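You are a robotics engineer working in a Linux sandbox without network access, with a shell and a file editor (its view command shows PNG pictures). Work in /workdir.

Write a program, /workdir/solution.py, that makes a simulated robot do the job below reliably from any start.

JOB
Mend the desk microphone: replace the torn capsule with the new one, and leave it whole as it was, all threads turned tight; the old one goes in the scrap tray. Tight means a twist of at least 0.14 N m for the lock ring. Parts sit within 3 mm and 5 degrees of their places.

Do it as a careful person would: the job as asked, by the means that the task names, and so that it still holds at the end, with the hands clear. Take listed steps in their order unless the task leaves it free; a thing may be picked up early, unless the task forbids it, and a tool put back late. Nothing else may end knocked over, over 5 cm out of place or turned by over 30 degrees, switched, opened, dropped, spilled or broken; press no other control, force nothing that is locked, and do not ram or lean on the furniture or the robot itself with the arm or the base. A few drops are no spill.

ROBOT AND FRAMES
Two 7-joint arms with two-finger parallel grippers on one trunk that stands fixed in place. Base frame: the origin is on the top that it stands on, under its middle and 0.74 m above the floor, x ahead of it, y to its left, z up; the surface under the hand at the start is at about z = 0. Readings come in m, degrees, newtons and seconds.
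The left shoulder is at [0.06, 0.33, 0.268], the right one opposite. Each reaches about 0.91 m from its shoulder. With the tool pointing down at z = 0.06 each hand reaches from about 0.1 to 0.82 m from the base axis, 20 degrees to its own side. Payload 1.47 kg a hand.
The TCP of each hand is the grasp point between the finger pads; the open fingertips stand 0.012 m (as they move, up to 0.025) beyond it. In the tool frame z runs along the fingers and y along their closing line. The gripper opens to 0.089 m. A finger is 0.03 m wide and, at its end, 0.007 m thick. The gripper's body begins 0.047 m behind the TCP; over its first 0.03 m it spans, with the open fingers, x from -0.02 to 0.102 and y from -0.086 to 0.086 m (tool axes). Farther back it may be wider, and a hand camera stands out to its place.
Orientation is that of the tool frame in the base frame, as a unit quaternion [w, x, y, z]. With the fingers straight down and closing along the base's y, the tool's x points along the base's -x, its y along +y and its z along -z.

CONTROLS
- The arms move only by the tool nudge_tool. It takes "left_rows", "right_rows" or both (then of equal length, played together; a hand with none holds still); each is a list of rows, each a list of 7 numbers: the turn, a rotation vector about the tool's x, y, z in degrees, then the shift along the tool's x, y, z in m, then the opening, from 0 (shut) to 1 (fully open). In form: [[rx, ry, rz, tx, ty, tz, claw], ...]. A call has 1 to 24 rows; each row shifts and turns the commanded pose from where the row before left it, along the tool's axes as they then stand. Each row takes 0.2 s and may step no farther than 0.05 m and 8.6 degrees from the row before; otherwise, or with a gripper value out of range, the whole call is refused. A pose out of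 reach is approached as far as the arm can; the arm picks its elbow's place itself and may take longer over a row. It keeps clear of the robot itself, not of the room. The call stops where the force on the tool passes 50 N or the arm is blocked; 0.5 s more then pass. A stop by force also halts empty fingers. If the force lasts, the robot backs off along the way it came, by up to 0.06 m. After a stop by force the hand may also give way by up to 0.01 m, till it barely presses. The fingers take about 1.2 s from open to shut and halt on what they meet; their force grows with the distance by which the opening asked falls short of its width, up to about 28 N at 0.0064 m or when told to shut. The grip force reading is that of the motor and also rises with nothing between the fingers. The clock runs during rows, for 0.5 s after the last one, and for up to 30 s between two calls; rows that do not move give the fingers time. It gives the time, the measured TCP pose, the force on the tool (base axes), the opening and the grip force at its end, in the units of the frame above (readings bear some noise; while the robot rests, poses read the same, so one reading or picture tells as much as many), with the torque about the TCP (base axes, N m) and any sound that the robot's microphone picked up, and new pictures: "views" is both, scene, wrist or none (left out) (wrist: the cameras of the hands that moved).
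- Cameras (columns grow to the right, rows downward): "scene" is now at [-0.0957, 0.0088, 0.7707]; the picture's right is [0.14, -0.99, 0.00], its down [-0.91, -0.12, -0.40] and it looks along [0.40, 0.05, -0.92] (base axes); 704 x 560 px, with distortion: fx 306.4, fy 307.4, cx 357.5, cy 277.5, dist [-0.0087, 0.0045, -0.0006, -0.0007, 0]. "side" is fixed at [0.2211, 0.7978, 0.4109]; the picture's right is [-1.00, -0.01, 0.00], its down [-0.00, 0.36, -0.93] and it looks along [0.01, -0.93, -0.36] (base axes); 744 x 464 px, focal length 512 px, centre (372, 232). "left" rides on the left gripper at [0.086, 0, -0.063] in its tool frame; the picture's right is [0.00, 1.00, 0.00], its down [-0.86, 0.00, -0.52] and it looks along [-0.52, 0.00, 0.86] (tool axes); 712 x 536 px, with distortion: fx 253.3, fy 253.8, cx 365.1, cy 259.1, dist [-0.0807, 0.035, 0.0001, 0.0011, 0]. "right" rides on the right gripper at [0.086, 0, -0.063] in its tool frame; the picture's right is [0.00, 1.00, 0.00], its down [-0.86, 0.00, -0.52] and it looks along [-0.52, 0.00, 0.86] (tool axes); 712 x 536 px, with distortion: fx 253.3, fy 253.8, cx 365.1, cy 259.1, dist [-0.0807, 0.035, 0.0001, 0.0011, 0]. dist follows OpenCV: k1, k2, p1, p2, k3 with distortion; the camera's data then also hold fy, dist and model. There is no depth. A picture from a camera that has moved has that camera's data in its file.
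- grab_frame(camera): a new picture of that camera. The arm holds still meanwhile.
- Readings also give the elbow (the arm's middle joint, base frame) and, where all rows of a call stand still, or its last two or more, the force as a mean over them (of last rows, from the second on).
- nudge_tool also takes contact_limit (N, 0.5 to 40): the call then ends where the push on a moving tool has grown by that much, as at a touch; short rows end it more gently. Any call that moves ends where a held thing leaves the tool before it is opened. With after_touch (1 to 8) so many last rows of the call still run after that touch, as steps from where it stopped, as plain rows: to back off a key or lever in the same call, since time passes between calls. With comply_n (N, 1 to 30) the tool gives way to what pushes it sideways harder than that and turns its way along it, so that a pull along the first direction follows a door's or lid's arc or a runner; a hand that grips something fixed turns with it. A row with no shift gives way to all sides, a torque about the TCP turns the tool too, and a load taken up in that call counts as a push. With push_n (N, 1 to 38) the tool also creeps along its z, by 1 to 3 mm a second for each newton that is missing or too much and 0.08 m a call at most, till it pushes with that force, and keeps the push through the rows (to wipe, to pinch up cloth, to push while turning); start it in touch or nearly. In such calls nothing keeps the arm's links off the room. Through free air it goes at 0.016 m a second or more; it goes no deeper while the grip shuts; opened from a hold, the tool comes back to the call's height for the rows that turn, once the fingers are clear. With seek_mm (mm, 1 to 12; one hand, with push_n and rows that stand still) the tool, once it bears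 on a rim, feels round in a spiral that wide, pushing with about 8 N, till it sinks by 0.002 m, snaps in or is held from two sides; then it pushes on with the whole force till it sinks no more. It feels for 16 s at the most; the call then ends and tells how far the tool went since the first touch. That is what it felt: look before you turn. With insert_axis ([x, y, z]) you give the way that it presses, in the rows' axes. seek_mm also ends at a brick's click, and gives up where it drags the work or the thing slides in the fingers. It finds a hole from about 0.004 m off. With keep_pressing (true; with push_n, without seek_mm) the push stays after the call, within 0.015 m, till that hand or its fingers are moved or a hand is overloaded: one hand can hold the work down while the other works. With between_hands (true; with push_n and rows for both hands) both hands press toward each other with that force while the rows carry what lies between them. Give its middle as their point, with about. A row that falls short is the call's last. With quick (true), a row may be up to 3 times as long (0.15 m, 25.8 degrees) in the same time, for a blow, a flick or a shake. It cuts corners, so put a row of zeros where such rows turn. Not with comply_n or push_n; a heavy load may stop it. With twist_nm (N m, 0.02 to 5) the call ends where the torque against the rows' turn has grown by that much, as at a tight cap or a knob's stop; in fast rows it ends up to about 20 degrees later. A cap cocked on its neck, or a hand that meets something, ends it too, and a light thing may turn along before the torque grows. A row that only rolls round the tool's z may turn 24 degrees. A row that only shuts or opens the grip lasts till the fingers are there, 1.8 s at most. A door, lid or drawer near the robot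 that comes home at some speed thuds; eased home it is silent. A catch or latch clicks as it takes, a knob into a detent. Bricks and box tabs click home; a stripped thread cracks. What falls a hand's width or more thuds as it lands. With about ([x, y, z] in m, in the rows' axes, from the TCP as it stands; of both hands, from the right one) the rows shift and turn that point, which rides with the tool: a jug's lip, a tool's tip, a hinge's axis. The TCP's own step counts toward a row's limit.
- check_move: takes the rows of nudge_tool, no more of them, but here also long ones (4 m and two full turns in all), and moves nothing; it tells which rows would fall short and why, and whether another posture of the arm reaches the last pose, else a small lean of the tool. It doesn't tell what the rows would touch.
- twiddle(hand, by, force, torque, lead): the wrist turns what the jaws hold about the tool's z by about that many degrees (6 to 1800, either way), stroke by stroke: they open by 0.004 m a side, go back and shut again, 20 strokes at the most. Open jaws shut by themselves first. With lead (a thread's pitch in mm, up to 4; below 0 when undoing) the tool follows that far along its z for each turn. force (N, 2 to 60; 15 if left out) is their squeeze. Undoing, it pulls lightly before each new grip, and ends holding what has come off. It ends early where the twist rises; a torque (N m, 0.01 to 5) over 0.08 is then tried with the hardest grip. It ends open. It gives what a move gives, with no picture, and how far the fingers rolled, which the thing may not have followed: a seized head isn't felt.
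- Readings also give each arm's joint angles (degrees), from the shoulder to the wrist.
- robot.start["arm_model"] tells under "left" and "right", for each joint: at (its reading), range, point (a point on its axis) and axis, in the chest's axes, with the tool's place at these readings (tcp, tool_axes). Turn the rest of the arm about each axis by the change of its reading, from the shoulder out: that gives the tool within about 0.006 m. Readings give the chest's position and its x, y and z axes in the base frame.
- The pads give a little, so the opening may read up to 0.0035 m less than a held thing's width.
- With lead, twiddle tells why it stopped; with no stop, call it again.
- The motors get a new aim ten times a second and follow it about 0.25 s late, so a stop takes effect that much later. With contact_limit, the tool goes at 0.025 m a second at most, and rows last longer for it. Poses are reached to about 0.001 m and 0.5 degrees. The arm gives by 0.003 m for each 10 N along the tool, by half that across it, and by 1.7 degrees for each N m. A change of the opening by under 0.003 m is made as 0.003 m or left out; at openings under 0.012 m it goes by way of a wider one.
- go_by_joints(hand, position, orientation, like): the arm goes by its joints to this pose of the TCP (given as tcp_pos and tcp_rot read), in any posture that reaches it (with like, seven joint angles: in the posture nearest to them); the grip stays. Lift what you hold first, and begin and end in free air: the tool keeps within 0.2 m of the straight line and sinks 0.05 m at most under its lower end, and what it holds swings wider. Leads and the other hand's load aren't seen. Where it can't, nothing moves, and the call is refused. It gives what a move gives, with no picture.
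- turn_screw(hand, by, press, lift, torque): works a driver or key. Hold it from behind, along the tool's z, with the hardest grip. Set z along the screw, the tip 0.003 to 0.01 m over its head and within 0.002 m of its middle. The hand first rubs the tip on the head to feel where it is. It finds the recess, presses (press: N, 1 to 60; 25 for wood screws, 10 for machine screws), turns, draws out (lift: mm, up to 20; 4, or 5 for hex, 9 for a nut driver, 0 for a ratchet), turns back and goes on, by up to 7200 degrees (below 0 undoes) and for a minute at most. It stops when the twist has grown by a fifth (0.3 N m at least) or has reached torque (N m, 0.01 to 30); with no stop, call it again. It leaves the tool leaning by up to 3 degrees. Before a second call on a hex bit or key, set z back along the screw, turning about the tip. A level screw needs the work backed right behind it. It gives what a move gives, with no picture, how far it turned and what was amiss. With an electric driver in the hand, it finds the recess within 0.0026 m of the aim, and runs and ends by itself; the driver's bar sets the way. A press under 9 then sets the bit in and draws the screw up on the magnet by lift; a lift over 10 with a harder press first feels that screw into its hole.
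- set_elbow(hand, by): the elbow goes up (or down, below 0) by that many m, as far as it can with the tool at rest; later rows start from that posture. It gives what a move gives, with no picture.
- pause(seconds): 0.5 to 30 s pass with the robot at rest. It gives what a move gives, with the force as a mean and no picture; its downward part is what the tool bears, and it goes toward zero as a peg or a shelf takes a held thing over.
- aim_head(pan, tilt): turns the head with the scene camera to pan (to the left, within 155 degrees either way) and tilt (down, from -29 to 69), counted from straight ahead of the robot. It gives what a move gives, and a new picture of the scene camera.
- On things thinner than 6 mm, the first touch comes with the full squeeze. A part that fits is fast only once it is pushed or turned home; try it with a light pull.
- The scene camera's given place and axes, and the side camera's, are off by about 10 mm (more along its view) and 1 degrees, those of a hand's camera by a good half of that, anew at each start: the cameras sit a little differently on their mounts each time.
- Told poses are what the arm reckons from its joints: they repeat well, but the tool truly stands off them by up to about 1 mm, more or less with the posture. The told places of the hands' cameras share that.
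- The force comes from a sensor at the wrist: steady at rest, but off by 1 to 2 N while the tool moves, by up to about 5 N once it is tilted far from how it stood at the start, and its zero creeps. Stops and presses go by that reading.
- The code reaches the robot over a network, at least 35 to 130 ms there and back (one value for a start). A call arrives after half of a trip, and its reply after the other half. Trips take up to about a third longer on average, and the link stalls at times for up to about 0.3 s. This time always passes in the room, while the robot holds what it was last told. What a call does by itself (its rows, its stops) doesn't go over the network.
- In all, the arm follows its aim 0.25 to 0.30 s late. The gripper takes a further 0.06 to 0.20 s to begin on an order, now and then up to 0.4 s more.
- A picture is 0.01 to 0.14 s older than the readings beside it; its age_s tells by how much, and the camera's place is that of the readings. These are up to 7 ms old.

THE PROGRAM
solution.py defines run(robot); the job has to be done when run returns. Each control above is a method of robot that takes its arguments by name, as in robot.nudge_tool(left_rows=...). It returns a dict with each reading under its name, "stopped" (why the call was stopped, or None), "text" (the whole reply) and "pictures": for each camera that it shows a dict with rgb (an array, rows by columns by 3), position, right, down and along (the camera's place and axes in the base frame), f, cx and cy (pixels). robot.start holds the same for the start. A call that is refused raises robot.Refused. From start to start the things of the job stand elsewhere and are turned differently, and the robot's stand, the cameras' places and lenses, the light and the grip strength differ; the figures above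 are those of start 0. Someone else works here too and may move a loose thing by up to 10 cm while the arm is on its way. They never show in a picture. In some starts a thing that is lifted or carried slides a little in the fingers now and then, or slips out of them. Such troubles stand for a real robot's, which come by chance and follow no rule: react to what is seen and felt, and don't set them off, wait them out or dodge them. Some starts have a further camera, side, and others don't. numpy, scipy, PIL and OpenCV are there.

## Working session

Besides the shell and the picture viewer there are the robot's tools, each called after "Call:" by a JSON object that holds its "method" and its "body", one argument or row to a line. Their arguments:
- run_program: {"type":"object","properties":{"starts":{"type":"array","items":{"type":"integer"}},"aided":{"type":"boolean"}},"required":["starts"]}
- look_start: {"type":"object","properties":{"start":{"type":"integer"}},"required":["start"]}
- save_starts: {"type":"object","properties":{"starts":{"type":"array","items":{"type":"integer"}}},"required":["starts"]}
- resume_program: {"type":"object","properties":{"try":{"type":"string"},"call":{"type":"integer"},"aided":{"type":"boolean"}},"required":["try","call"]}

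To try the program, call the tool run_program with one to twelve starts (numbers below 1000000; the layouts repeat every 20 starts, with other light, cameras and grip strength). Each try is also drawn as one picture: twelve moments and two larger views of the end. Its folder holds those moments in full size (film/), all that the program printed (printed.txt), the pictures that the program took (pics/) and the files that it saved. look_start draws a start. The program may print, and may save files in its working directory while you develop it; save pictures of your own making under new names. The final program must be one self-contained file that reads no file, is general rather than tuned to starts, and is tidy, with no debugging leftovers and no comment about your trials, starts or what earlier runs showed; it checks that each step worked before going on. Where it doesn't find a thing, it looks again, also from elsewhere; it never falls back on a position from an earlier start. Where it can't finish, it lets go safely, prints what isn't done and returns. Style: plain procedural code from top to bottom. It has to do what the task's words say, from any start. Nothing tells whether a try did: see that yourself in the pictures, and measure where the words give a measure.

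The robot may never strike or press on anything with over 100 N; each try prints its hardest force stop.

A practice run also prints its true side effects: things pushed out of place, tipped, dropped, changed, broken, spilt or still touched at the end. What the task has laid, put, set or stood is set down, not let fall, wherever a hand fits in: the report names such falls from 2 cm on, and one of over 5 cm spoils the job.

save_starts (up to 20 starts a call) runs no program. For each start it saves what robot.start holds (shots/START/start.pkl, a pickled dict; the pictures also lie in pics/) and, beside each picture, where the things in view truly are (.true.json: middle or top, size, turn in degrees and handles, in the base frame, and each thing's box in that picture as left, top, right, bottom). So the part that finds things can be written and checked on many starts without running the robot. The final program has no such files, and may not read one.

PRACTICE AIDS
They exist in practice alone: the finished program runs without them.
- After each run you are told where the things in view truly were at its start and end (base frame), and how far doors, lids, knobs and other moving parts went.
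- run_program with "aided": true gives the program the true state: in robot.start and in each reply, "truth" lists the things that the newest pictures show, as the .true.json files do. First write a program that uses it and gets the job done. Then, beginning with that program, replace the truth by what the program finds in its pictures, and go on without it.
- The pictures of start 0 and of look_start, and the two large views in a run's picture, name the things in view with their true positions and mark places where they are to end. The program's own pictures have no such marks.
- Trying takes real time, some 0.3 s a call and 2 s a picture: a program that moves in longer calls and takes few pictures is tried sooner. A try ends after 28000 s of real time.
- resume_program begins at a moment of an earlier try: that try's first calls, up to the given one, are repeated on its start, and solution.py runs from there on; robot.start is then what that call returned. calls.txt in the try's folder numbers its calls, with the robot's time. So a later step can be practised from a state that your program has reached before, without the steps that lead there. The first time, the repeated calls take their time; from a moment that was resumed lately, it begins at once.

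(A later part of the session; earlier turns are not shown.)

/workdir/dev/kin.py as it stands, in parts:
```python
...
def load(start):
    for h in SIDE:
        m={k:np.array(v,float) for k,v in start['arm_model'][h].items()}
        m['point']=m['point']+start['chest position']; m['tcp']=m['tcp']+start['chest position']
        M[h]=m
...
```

```bash
cd /workdir && cut -c1-190 runs/019_start0/printed.txt | head -90;  cut -c1-190 runs/020_start0/printed.txt | head -50
```

```text
[484.7] move r p=[0.2057 0.0631 0.1998] e=[ 0.2 -0.5 -0.2] a=0.2 F=[0.2, -0.3, -0.2] T=[0.03, 0.0, -0.02] op=0.0713 gf=0.0   
[487.1] move r p=[ 0.19   -0.11    0.2007] e=[-0.  -0.   0.7] a=0.2 F=[-0.2, 0.1, -0.1] T=[-0.01, -0.02, -0.03] op=0.0713 gf=0.1 [53.5, -43.9, 5.4, 157.7, 4.0, 66.2, 92.9]  
     mesh grille [0.19, -0.11, 0.033] size [0.049, 0.049, 0.066] yaw -36.0 tilt 0 [0.0, 0.066]
[488.6] move r p=[ 0.1903 -0.1099  0.0447] e=[0.3 0.1 0.7] a=0.4 F=[0.1, -0.3, 0.2] T=[0.04, 0.01, -0.01] op=0.0713 gf=0.1   
[490.5] grip r p=[ 0.1901 -0.1098  0.0449] e=[0.1 0.2 0.9] a=0.3 F=[-0.2, -0.2, 0.5] T=[0.01, -0.01, -0.01] op=0.044 gf=27.1   
[491.9] grip r p=[ 0.1901 -0.1098  0.0448] e=[0.1 0.2 0.8] a=0.3 F=[0.0, -0.1, 0.1] T=[0.01, 0.01, -0.01] op=0.0708 gf=0.0   
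[493.7] roll-90 r p=[ 0.1908 -0.1096  0.0446] e=[0.8 0.4 0.6] a=0.1 F=[-0.2, 0.2, 0.0] T=[-0.03, -0.04, -0.02] op=0.0708 gf=0.0   
[495.8] grip r p=[ 0.1907 -0.1097  0.0446] e=[0.7 0.3 0.6] a=0.1 F=[0.0, -0.2, 0.2] T=[0.01, 0.0, -0.02] op=0.044 gf=26.8   
[497.2] grip r p=[ 0.1907 -0.1097  0.0445] e=[0.7 0.3 0.5] a=0.1 F=[-0.1, -0.1, 0.0] T=[0.0, -0.02, -0.03] op=0.0708 gf=0.0   
[498.8] roll90 r p=[ 0.1911 -0.1099  0.0442] e=[1.1 0.1 0.2] a=0.5 F=[0.1, -0.1, 0.1] T=[0.02, 0.01, -0.03] op=0.0708 gf=0.0   
[501.0] grip r p=[ 0.1911 -0.1098  0.0443] e=[1.1 0.2 0.3] a=0.3 F=[0.1, -0.1, 0.0] T=[0.03, 0.02, -0.02] op=0.044 gf=26.7   
     mesh grille [0.19, -0.11, 0.033] size [0.049, 0.049, 0.066] yaw -36.0 tilt 0 [0.0, 0.066]
[503.3] move r p=[ 0.1904 -0.1098  0.2035] e=[ 0.4  0.2 -0.5] a=0.3 F=[0.0, -0.1, -0.5] T=[0.01, 0.0, -0.01] op=0.044 gf=27.2   
OFFSET [0, 0]
[504.1] move r p=[ 0.1903 -0.11    0.2098] e=[ 0.3 -0.  -0.2] a=0.3 F=[0.0, 0.0, -0.7] T=[0.0, 0.0, -0.03] op=0.044 gf=27.3   
[504.9] move r p=[ 0.1907 -0.1094  0.1947] e=[ 0.4  0.6 -0.3] a=0.4 F=[-0.1, -0.2, -0.2] T=[0.03, 0.0, -0.02] op=0.044 gf=27.4   
[507.3] move r p=[0.2053 0.0632 0.1957] e=[-0.2 -0.4  0.7] a=0.3 F=[-0.1, -0.2, -0.5] T=[0.02, 0.01, -0.02] op=0.044 gf=27.0   
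[510.9] move r p=[0.2059 0.0637 0.1304] e=[0. 0. 0.] a=0.0 F=[-0.2, 0.0, 0.9] T=[0.02, 0.01, -0.02] op=0.044 gf=27.0  stopped in row 2 (right hand): the force on the tool changed by as much 
     mesh grille [0.205, 0.063, 0.119] size [0.049, 0.049, 0.066] yaw -36.0 tilt 0 [0.086, 0.152]
OFFSET [-0.001, 0.002]
[511.8] move r p=[0.2057 0.0634 0.1367] e=[-0.2 -0.3  0.3] a=0.0 F=[-0.2, -0.1, -0.5] T=[0.03, -0.01, -0.02] op=0.044 gf=27.5   
[512.9] move r p=[0.2051 0.0632 0.1946] e=[-0.6 -0.2 -0.4] a=0.3 F=[-0.2, 0.0, -0.5] T=[0.0, 0.0, -0.01] op=0.044 gf=26.9   
[513.9] move r p=[0.2039 0.0656 0.1955] e=[-0.6  0.   0.5] a=0.3 F=[0.0, -0.1, -0.5] T=[0.01, 0.0, -0.01] op=0.044 gf=27.0   
[516.3] move r p=[0.2039 0.0656 0.16  ] e=[0. 0. 0.] a=0.0 F=[-0.1, -0.1, -0.5] T=[0.01, 0.0, -0.01] op=0.044 gf=27.3  stopped in row 2 (right hand): the force on the tool changed by as much
     mesh grille [0.204, 0.065, 0.148] size [0.049, 0.049, 0.066] yaw -36.0 tilt 1 [0.115, 0.182]
[526.0] seek r p=[0.2043 0.0632 0.1566] e=[0. 0. 0.] a=0.0 F=[0.0, 0.3, 0.8] T=[0.05, 0.03, -0.02] op=0.044 gf=26.8  stopped in row 3 (right hand): it sank and bears again, or is held from t
    TEXT: right joints allow a turn about the tool's z of: [70.0, -280.0] | the right tool went since the first touch: [-0.0003, -0.0029, -0.0021] | stopped in row 3 (right hand): it sank an
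     microphone body [0.205, 0.064, 0.053] size [0.132, 0.132, 0.106] yaw -37.0 tilt 0 [0.0, 0.106]
     mesh grille [0.203, 0.064, 0.145] size [0.049, 0.049, 0.066] yaw -36.0 tilt 6 [0.109, 0.181]
[534.1] seek r p=[0.2039 0.0634 0.1352] e=[0. 0. 0.] a=0.0 F=[0.1, 0.1, 0.7] T=[0.01, 0.01, -0.02] op=0.044 gf=27.8  stopped in row 3 (right hand): it sank and bears again, or is held from t
    TEXT: right joints allow a turn about the tool's z of: [70.0, -280.0] | the right tool went since the first touch: [-0.0004, 0.0, -0.0212] | stopped in row 3 (right hand): it sank and be
     microphone body [0.205, 0.064, 0.053] size [0.132, 0.132, 0.106] yaw -37.0 tilt 0 [0.0, 0.106]
     mesh grille [0.204, 0.063, 0.124] size [0.049, 0.049, 0.066] yaw -36.0 tilt 3 [0.089, 0.159]
[542.8] seek r p=[0.2059 0.0639 0.1299] e=[0. 0. 0.] a=0.0 F=[-0.5, -0.5, 0.3] T=[0.02, -0.03, -0.01] op=0.044 gf=27.0  stopped in row 3 (right hand): it sank and bears again, or is held fro
    TEXT: right joints allow a turn about the tool's z of: [70.0, -280.0] | the right tool went since the first touch: [0.002, 0.0002, -0.0052] | stopped in row 3 (right hand): it sank and b
     microphone body [0.205, 0.064, 0.053] size [0.132, 0.132, 0.106] yaw -37.0 tilt 0 [0.0, 0.106]
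     mesh grille [0.206, 0.064, 0.119] size [0.049, 0.049, 0.066] yaw -34.0 tilt 0 [0.086, 0.152]
OFFSET [0, -0.003]
[543.7] move r p=[0.206  0.0637 0.1358] e=[ 0.1 -0.2 -0.1] a=0.2 F=[-0.1, -0.2, -0.5] T=[0.04, -0.01, -0.01] op=0.044 gf=27.4   
[545.5] move r p=[0.2061 0.0645 0.1947] e=[ 0.1  0.8 -0.3] a=0.1 F=[-0.2, 0.4, -0.6] T=[-0.04, -0.02, -0.01] op=0.044 gf=27.5   
[546.3] move r p=[0.2051 0.0611 0.1945] e=[-0.4  0.5 -0.5] a=0.1 F=[-0.5, 0.0, -0.5] T=[0.0, -0.05, -0.02] op=0.044 gf=27.0   
[547.7] move r p=[0.2052 0.0612 0.183 ] e=[0. 0. 0.] a=0.0 F=[-0.2, -0.1, -0.6] T=[0.03, -0.01, 0.0] op=0.044 gf=26.9  stopped in row 1 (right hand): the force on the tool changed by as much
     mesh grille [0.205, 0.061, 0.172] size [0.049, 0.049, 0.066] yaw -36.0 tilt 0 [0.139, 0.205]
[555.0] seek r p=[0.2057 0.0637 0.1298] e=[0. 0. 0.] a=0.0 F=[-0.3, 0.8, 0.8] T=[0.08, -0.06, -0.02] op=0.044 gf=26.8  stopped in row 3 (right hand): it sank and bears again, or is held from
    TEXT: right joints allow a turn about the tool's z of: [70.0, -280.0] | the right tool went since the first touch: [-0.0002, 0.0017, -0.0374] | stopped in row 3 (right hand): it sank and
     microphone body [0.205, 0.064, 0.053] size [0.132, 0.132, 0.106] yaw -37.0 tilt 0 [0.0, 0.106]
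     mesh grille [0.205, 0.063, 0.119] size [0.049, 0.049, 0.066] yaw -36.0 tilt 0 [0.086, 0.152]
[556.5] grip r p=[0.2057 0.0637 0.1298] e=[0. 0. 0.] a=0.0 F=[-0.2, -0.2, 0.1] T=[0.03, -0.01, -0.02] op=0.0708 gf=0.1   
     microphone body [0.205, 0.064, 0.053] size [0.132, 0.132, 0.106] yaw -37.0 tilt 0 [0.0, 0.106]
     mesh grille [0.205, 0.063, 0.119] size [0.049, 0.049, 0.066] yaw -36.0 tilt 0 [0.086, 0.152]
[557.6] move r p=[0.2056 0.0628 0.2001] e=[ 0.1 -0.8  0.1] a=0.3 F=[-0.5, 0.0, 0.0] T=[0.01, -0.05, -0.02] op=0.0708 gf=0.0   
[559.3] move r p=[ 0.2794 -0.1019  0.2002] e=[-0.6 -0.9  0.2] a=0.4 F=[-0.2, -0.1, -0.1] T=[0.0, -0.01, 0.0] op=0.0801 gf=0.0 [39.9, -29.2, 5.6, 148.9, 3.4, 60.0, 80.3]  
     lock ring [0.28, -0.101, 0.008] size [0.057, 0.057, 0.016] yaw 172.0 tilt 0 [0.0, 0.016]
[561.0] move r p=[ 0.2795 -0.101   0.0293] e=[-0.5  0.   0.3] a=0.4 F=[-0.3, -0.1, 0.0] T=[0.0, -0.01, -0.01] op=0.0801 gf=0.1   
[563.1] grip r p=[ 0.2793 -0.1011  0.0292] e=[-0.7 -0.1  0.2] a=0.2 F=[-0.5, -0.2, 0.2] T=[0.03, -0.06, -0.02] op=0.0563 gf=27.4   
[564.3] grip r p=[ 0.2793 -0.1011  0.0292] e=[-0.7 -0.1  0.2] a=0.2 F=[-0.3, 0.0, -0.1] T=[0.01, -0.03, -0.03] op=0.0757 gf=0.1   
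[566.0] roll-90 r p=[ 0.2795 -0.1007  0.0296] e=[-0.5  0.3  0.6] a=0.3 F=[-0.3, 0.1, 0.2] T=[-0.02, -0.02, -0.01] op=0.0759 gf=0.1   
[568.0] grip r p=[ 0.2797 -0.1008  0.0294] e=[-0.3  0.2  0.4] a=0.3 F=[-0.4, 0.0, 0.3] T=[0.01, -0.02, -0.01] op=0.0563 gf=26.9   
[569.2] grip r p=[ 0.2796 -0.1008  0.0293] e=[-0.4  0.2  0.3] a=0.3 F=[-0.2, -0.2, 0.2] T=[0.04, -0.01, 0.0] op=0.0757 gf=0.1   
[570.8] roll90 r p=[ 0.2799 -0.101   0.0292] e=[-0.1  0.   0.2] a=0.3 F=[-0.1, 0.0, -0.1] T=[0.01, 0.01, -0.01] op=0.0757 gf=0.0   
[572.7] grip r p=[ 0.2799 -0.101   0.0292] e=[-0.1  0.   0.2] a=0.2 F=[-0.1, -0.4, 0.0] T=[0.07, -0.01, -0.02] op=0.0563 gf=27.3   
     lock ring [0.279, -0.101, 0.008] size [0.057, 0.057, 0.016] yaw 173.0 tilt 0 [0.0, 0.016]
[574.2] move r p=[ 0.279  -0.1017  0.189 ] e=[-1.  -0.7 -0. ] a=0.2 F=[-0.3, -0.2, -0.6] T=[0.03, -0.04, 0.0] op=0.0563 gf=28.0   
OFFSET [-0.001, 0.002]
[575.0] move r p=[ 0.28   -0.1015  0.1955] e=[-0.  -0.5  0.5] a=0.2 F=[-0.3, -0.1, -0.3] T=[0.02, -0.04, -0.02] op=0.0563 gf=28.2   
[575.9] move r p=[ 0.2797 -0.1015  0.1854] e=[-0.3  0.   0.4] a=0.2 F=[0.1, 0.0, -0.2] T=[0.01, 0.02, -0.01] op=0.0563 gf=27.4   
[578.2] move r p=[0.2043 0.0649 0.185 ] e=[-0.2 -0.7  0. ] a=0.2 F=[-0.2, -0.5, -0.4] T=[0.08, -0.02, -0.02] op=0.0563 gf=27.0   
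[582.2] move r p=[0.2052 0.0644 0.1095] e=[0. 0. 0.] a=0.0 F=[0.5, 0.6, -1.8] T=[0.06, 0.0, -0.02] op=0.0561 gf=26.2  stopped in row 2 (right hand): the force on the tool changed by as much 
     lock ring [0.205, 0.064, 0.088] size [0.057, 0.057, 0.016] yaw 176.0 tilt 0 [0.08, 0.096]
OFFSET [0, -0.003]
[583.9] move r p=[0.2044 0.0653 0.1155] e=[-0.8  0.9  0. ] a=0.0 F=[-0.2, 0.0, -0.3] T=[0.02, -0.01, -0.02] op=0.0561 gf=25.9   
[584.9] move r p=[0.2025 0.0658 0.1853] e=[-1.9  0.5  0.3] a=0.3 F=[-0.1, -0.4, -0.5] T=[0.07, 0.0, -0.02] op=0.0561 gf=27.1   
[585.7] move r p=[0.2044 0.0617 0.1851] e=[-1.1  1.1  0.1] a=0.3 F=[-0.2, 0.0, -0.3] T=[0.02, -0.01, -0.01] op=0.0561 gf=26.2   
[587.5] move r p=[0.2044 0.0619 0.1653] e=[0. 0. 0.] a=0.0 F=[-0.2, 0.3, -0.2] T=[0.05, 0.03, -0.02] op=0.0561 gf=26.0  stopped in row 1 (right hand): the force on the tool changed by as muc
     lock ring [0.205, 0.061, 0.144] size [0.057, 0.057, 0.016] yaw 176.0 tilt 0 [0.136, 0.152]
[599.1] seek r p=[0.2051 0.0642 0.1091] e=[0. 0. 0.] a=0.0 F=[-0.1, 0.1, 0.7] T=[0.1, -0.02, -0.01] op=0.0561 gf=26.1  stopped in row 3 (right hand): it sank and bears again, or is held from
    TEXT: right joints allow a turn about the tool's z of: [60.0, -280.0] | the right tool went since the first touch: [0.0004, 0.0016, -0.0081] | stopped in row 3 (right hand): it sank and 
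     microphone body [0.205, 0.064, 0.053] size [0.132, 0.132, 0.106] yaw -37.0 tilt 0 [0.0, 0.106]
     lock ring [0.205, 0.064, 0.088] size [0.057, 0.057, 0.016] yaw 177.0 tilt 0 [0.08, 0.096]
OFFSET [0, 0]
[600.0] move r p=[0.2051 0.0642 0.1153] e=[0.  0.  0.2] a=0.1 F=[0.1, -0.5, -0.6] T=[0.06, 0.03, -0.02] op=0.0561 gf=26.5   
[601.0] move r p=[0.205  0.0642 0.1853] e=[-0.1  0.   0.3] a=0.3 F=[-0.1, -0.3, -0.6] T=[0.03, 0.01, -0.01] op=0.0561 gf=26.2   
[601.9] move r p=[0.2051 0.0635 0.185 ] e=[-0.4 -0.1  0. ] a=0.3 F=[-0.1, -0.1, -0.4] T=[0.02, 0.01, -0.01] op=0.0561 gf=26.5   
[605.9] move r p=[0.2053 0.0643 0.1092] e=[0. 0. 0.] a=0.0 F=[-0.2, -0.2, 0.8] T=[0.06, -0.02, 0.0] op=0.0561 gf=26.1  stopped in row 2 (right hand): the force on the tool changed by as much
     lock ring [0.205, 0.064, 0.088] size [0.057, 0.057, 0.016] yaw 177.0 tilt 0 [0.08, 0.096]
[608.4] roll-180 r p=[0.2056 0.0636 0.1089] e=[ 0.3 -0.5 -0.2] a=0.9 F=[0.2, 1.5, -2.8] T=[0.02, 0.03, -0.41] op=0.0568 gf=27.8   
     lock ring [0.205, 0.063, 0.088] size [0.057, 0.057, 0.016] yaw -177.0 tilt 0 [0.08, 0.096]
[609.3] move r p=[0.2057 0.0637 0.109 ] e=[ 0.4 -0.4  0.4] a=0.5 F=[0.0, -0.5, 0.0] T=[0.02, -0.01, -0.36] op=0.0568 gf=28.0   
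[612.9] roll180 r p=[0.2055 0.0639 0.1085] e=[ 0.2 -0.2  0.4] a=0.4 F=[-1.5, -1.8, 0.5] T=[0.36, -0.32, -0.03] op=0.0568 gf=28.1   
    TEXT: right joints allow a turn about the tool's z of: [60.0, -280.0]
     lock ring [0.205, 0.063, 0.088] size [0.057, 0.057, 0.016] yaw 4.0 tilt 0 [0.079, 0.096]
[614.2] grip r p=[0.2056 0.0639 0.1085] e=[ 0.3 -0.2  0.4] a=0.3 F=[-0.1, 0.0, 0.1] T=[0.02, 0.0, -0.02] op=0.0708 gf=0.0   
[616.6] roll-180 r p=[0.2061 0.0637 0.1091] e=[ 0.8 -0.4  1. ] a=0.0 F=[-0.2, 0.0, 0.1] T=[0.01, -0.04, -0.01] op=0.0708 gf=0.0   
[618.6] grip r p=[0.206  0.0637 0.1091] e=[ 0.7 -0.4  1. ] a=0.4 F=[-0.1, 0.0, 0.6] T=[-0.1, 0.14, 0.02] op=0.0568 gf=27.0   
[622.2] roll180 r p=[0.2054 0.0639 0.1086] e=[ 0.1 -0.2  1. ] a=0.5 F=[-1.1, -0.9, 0.2] T=[0.16, -0.16, 0.01] op=0.0568 gf=27.2   
    TEXT: right joints allow a turn about the tool's z of: [60.0, -280.0]
     lock ring [0.205, 0.063, 0.087] size [0.057, 0.057, 0.016] yaw -177.0 tilt 0 [0.079, 0.095]
[623.5] grip r p=[0.2054 0.064  0.1086] e=[ 0.1 -0.1  1. ] a=0.4 F=[-0.3, -0.1, 0.1] T=[0.04, -0.04, -0.01] op=0.0708 gf=0.2   
[625.9] roll-180 r p=[0.206  0.0638 0.1085] e=[ 0.7 -0.3  0.9] a=0.2 F=[-0.2, -0.2, 0.0] T=[0.05, -0.01, -0.02] op=0.0708 gf=0.0   
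[627.6] grip r p=[0.2059 0.0636 0.1085] e=[ 0.6 -0.5  0.9] a=0.2 F=[-0.3, -0.2, 0.3] T=[0.02, -0.02, 0.0] op=0.0568 gf=27.1   
[632.0] roll180 r p=[0.2053 0.0637 0.1079] e=[ 0.  -0.4  0.8] a=0.6 F=[0.2, 0.7, -2.7] T=[0.17, -0.11, -0.02] op=0.0568 gf=27.3   
    TEXT: right joints allow a turn about the tool's z of: [60.0, -280.0]
     lock ring [0.205, 0.063, 0.087] size [0.057, 0.057, 0.016] yaw 3.0 tilt 0 [0.079, 0.095]
[634.1] grip r p=[0.2058 0.0636 0.1091] e=[ 0.5 -0.5  2. ] a=0.5 F=[-0.1, -0.1, 0.3] T=[0.02, 0.0, -0.01] op=0.0708 gf=0.1   
[636.5] roll-180 r p=[0.2052 0.0638 0.1087] e=[-0.1 -0.3  1.6] a=0.2 F=[-0.1, 0.0, 0.0] T=[0.0, 0.0, -0.02] op=0.0708 gf=0.1   
[638.4] grip r p=[0.2054 0.0638 0.1088] e=[ 0.1 -0.3  1.7] a=0.2 F=[-0.1, -0.2, 0.3] T=[0.02, -0.03, -0.03] op=0.0568 gf=27.2   
[643.6] roll180 r p=[0.2058 0.0635 0.1083] e=[ 0.5 -0.6  1.7] a=0.3 F=[0.7, 1.6, -2.6] T=[0.04, -0.01, -0.04] op=0.0568 gf=27.5   
    TEXT: right joints allow a turn about the tool's z of: [60.0, -280.0]
     lock ring [0.205, 0.063, 0.086] size [0.057, 0.057, 0.016] yaw -177.0 tilt 0 [0.078, 0.094]
[645.7] grip r p=[0.2058 0.0635 0.1087] e=[ 0.5 -0.6  2.1] a=0.3 F=[0.1, 0.0, 0.1] T=[0.0, 0.03, 0.0] op=0.0708 gf=0.0   
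[648.1] roll-180 r p=[0.2059 0.0639 0.1085] e=[ 0.6 -0.2  1.9] a=0.4 F=[0.0, 0.0, -0.3] T=[0.0, 0.01, -0.01] op=0.0708 gf=0.0   
[650.8] grip r p=[0.2057 0.0635 0.1084] e=[ 0.4 -0.6  1.8] a=0.3 F=[0.1, 0.6, 0.1] T=[0.02, -0.01, -0.02] op=0.0568 gf=27.9   
[655.2] roll180 r p=[0.2054 0.0636 0.1078] e=[ 0.1 -0.5  1.7] a=0.4 F=[0.7, 1.8, -2.9] T=[0.07, -0.05, -0.03] op=0.0568 gf=27.1   
    TEXT: right joints allow a turn about the tool's z of: [60.0, -280.0]
     lock ring [0.205, 0.063, 0.086] size [0.057, 0.057, 0.016] yaw 3.0 tilt 0 [0.078, 0.094]
[657.3] grip r p=[0.2053 0.0635 0.1085] e=[ 0.  -0.6  2.4] a=0.4 F=[-0.2, 0.0, 0.0] T=[0.02, -0.01, 0.0] op=0.0708 gf=0.0   
[659.7] roll-180 r p=[0.2054 0.0638 0.1084] e=[ 0.1 -0.3  2.3] a=0.1 F=[0.0, -0.1, 0.1] T=[0.02, 0.0, -0.01] op=0.0708 gf=0.1   
[661.4] grip r p=[0.2053 0.0638 0.1085] e=[ 0.  -0.3  2.4] a=0.0 F=[0.1, -0.1, 0.5] T=[0.0, 0.03, 0.0] op=0.0568 gf=27.5   
[665.9] roll180 r p=[0.2056 0.0634 0.1081] e=[0. 0. 0.] a=0.0 F=[-0.5, -0.7, -0.1] T=[0.05, 0.01, -0.18] op=0.0568 gf=26.5  stopped in row 15 (right hand): the torque grew by the amount aske
    TEXT: right joints allow a turn about the tool's z of: [70.0, -270.0] | stopped in row 15 (right hand): the torque grew by the amount asked; the commanded pose is now the measured one
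     lock ring [0.205, 0.063, 0.085] size [0.057, 0.057, 0.016] yaw -167.0 tilt 0 [0.077, 0.093]
[667.6] weigh r p=[0.2057 0.0634 0.1081] e=[0.1 0.  0. ] a=0.1 F=[-0.1, -0.1, -0.1] T=[0.05, 0.0, -0.18] op=0.0568 gf=26.7   
[668.4] roll2 r p=[0.2057 0.0634 0.1081] e=[0.1 0.  0. ] a=0.9 F=[0.2, -0.7, 0.2] T=[0.04, -0.02, 0.18] op=0.0568 gf=26.9   
[669.2] roll2 r p=[0.2056 0.0634 0.1081] e=[0. 0. 0.] a=0.9 F=[0.3, -0.5, 0.2] T=[0.02, 0.01, 0.19] op=0.0568 gf=27.0   
[670.1] roll2 r p=[0.2056 0.0634 0.1081] e=[0. 0. 0.] a=1.0 F=[0.1, -0.7, 0.3] T=[0.05, -0.01, 0.21] op=0.0568 gf=26.8   
[670.9] roll2 r p=[0.2056 0.0634 0.1081] e=[0. 0. 0.] a=1.0 F=[0.1, -0.7, 0.2] T=[0.06, 0.0, 0.22] op=0.0568 gf=27.0   
[671.7] roll2 r p=[0.2056 0.0634 0.1081] e=[0. 0. 0.] a=0.9 F=[0.1, -0.6, 0.1] T=[0.04, -0.02, 0.24] op=0.0568 gf=27.1   
[672.5] roll2 r p=[0.2056 0.0634 0.1081] e=[0. 0. 0.] a=0.8 F=[0.2, -0.6, 0.5] T=[0.03, -0.01, 0.23] op=0.0568 gf=26.5   
[673.3] roll2 r p=[0.2056 0.0634 0.1081] e=[0. 0. 0.] a=1.2 F=[0.3, -0.4, 0.3] T=[0.03, 0.01, 0.27] op=0.0568 gf=26.9   
[674.1] roll2 r p=[0.2051 0.0636 0.108 ] e=[-0.5  0.2 -0.1] a=2.0 F=[-0.4, 0.2, 0.0] T=[0.09, -0.08, 0.64] op=0.0568 gf=27.1   
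     lock ring [0.205, 0.063, 0.085] size [0.057, 0.057, 0.016] yaw -180.0 tilt 0 [0.077, 0.093]
```

```bash
cd /workdir && ls runs/021_start0 runs/021_start0/pics | head -30; cat runs/021_start0/pics/$(ls runs/021_start0/pics | grep json | head -1); du -sh runs; df -h /workdir | tail -1; python3 - <<'E'
import pickle
s=pickle.load(open('shots/3/start.pkl','rb'))
print(s.keys()); print(s['text'][:1500])
E
```

```text
runs/021_start0:
calls.txt
film
film.png
pics
printed.txt
solution.py

runs/021_start0/pics:
000_left.json
000_left.png
000_right.json
000_right.png
000_scene.json
000_scene.png
000_side.json
000_side.png
006_scene.json
006_scene.png
007_side.json
007_side.png
009_scene.json
009_scene.png
012_scene.json
012_scene.png
013_side.json
013_side.png
070_side.json
070_side.png
{"position": [0.3083, 0.2405, 0.3678], "right": [-0.0018, 1.0, -0.0036], "down": [0.8556, 0.0034, 0.5176], "along": [0.5177, -0.0021, -0.8556], "f": 253.3, "cx": 365.1, "cy": 259.1, "fy": 253.8, "dist": [-0.0807, 0.035, 0.0001, 0.0011, 0], "model": "radial", "age_s": 0.035}151M	runs
/dev/vda        252G  1.7G   80G   3% /
dict_keys(['stopped', 'text', 'clock', 'left_tcp_pos', 'left_tcp_rot', 'left_contact_force', 'left_wrist_torque', 'left_opening', 'left_grip_force', 'left_joint angles', 'left_elbow', 'right_tcp_pos', 'right_tcp_rot', 'right_contact_force', 'right_wrist_torque', 'right_opening', 'right_grip_force', 'right_joint angles', 'right_elbow', 'chest position', 'chest axes', 'head pan, tilt', 'pictures', 'arm_model'])
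clock: 0.0
left_tcp_pos: [0.3764, 0.109, 0.3638]
left_tcp_rot: [0.0, 0.0, 1.0, 0.0]
left_contact_force: [0.0, -0.1, 0.0]
left_wrist_torque: [0.01, 0.0, 0.0]
left_opening: 0.0889
left_grip_force: 0.1
left_joint angles: [49.9, -18.0, -12.2, 112.5, -3.8, 85.1, -141.4]
left_elbow: [0.0421, 0.3691, 0.5631]
right_tcp_pos: [0.3332, -0.2057, 0.3807]
right_tcp_rot: [-0.001, 0.0, 1.0, 0.0]
right_contact_force: [0.0, 0.0, 0.0]
right_wrist_torque: [0.01, 0.0, 0.0]
right_opening: 0.0889
right_grip_force: 0.1
right_joint angles: [63.4, -38.2, -24.8, 121.1, -15.0, 94.3, -137.6]
right_elbow: [0.0149, -0.4679, 0.528]
chest position: [-0.0001, 0.0, 0.268]
chest axes: [[1.0, -0.0002, 0.0], [0.0002, 1.0, 0.0], [0.0, 0.0, 1.0]]
head pan, tilt: [5.5, 69.2]
```

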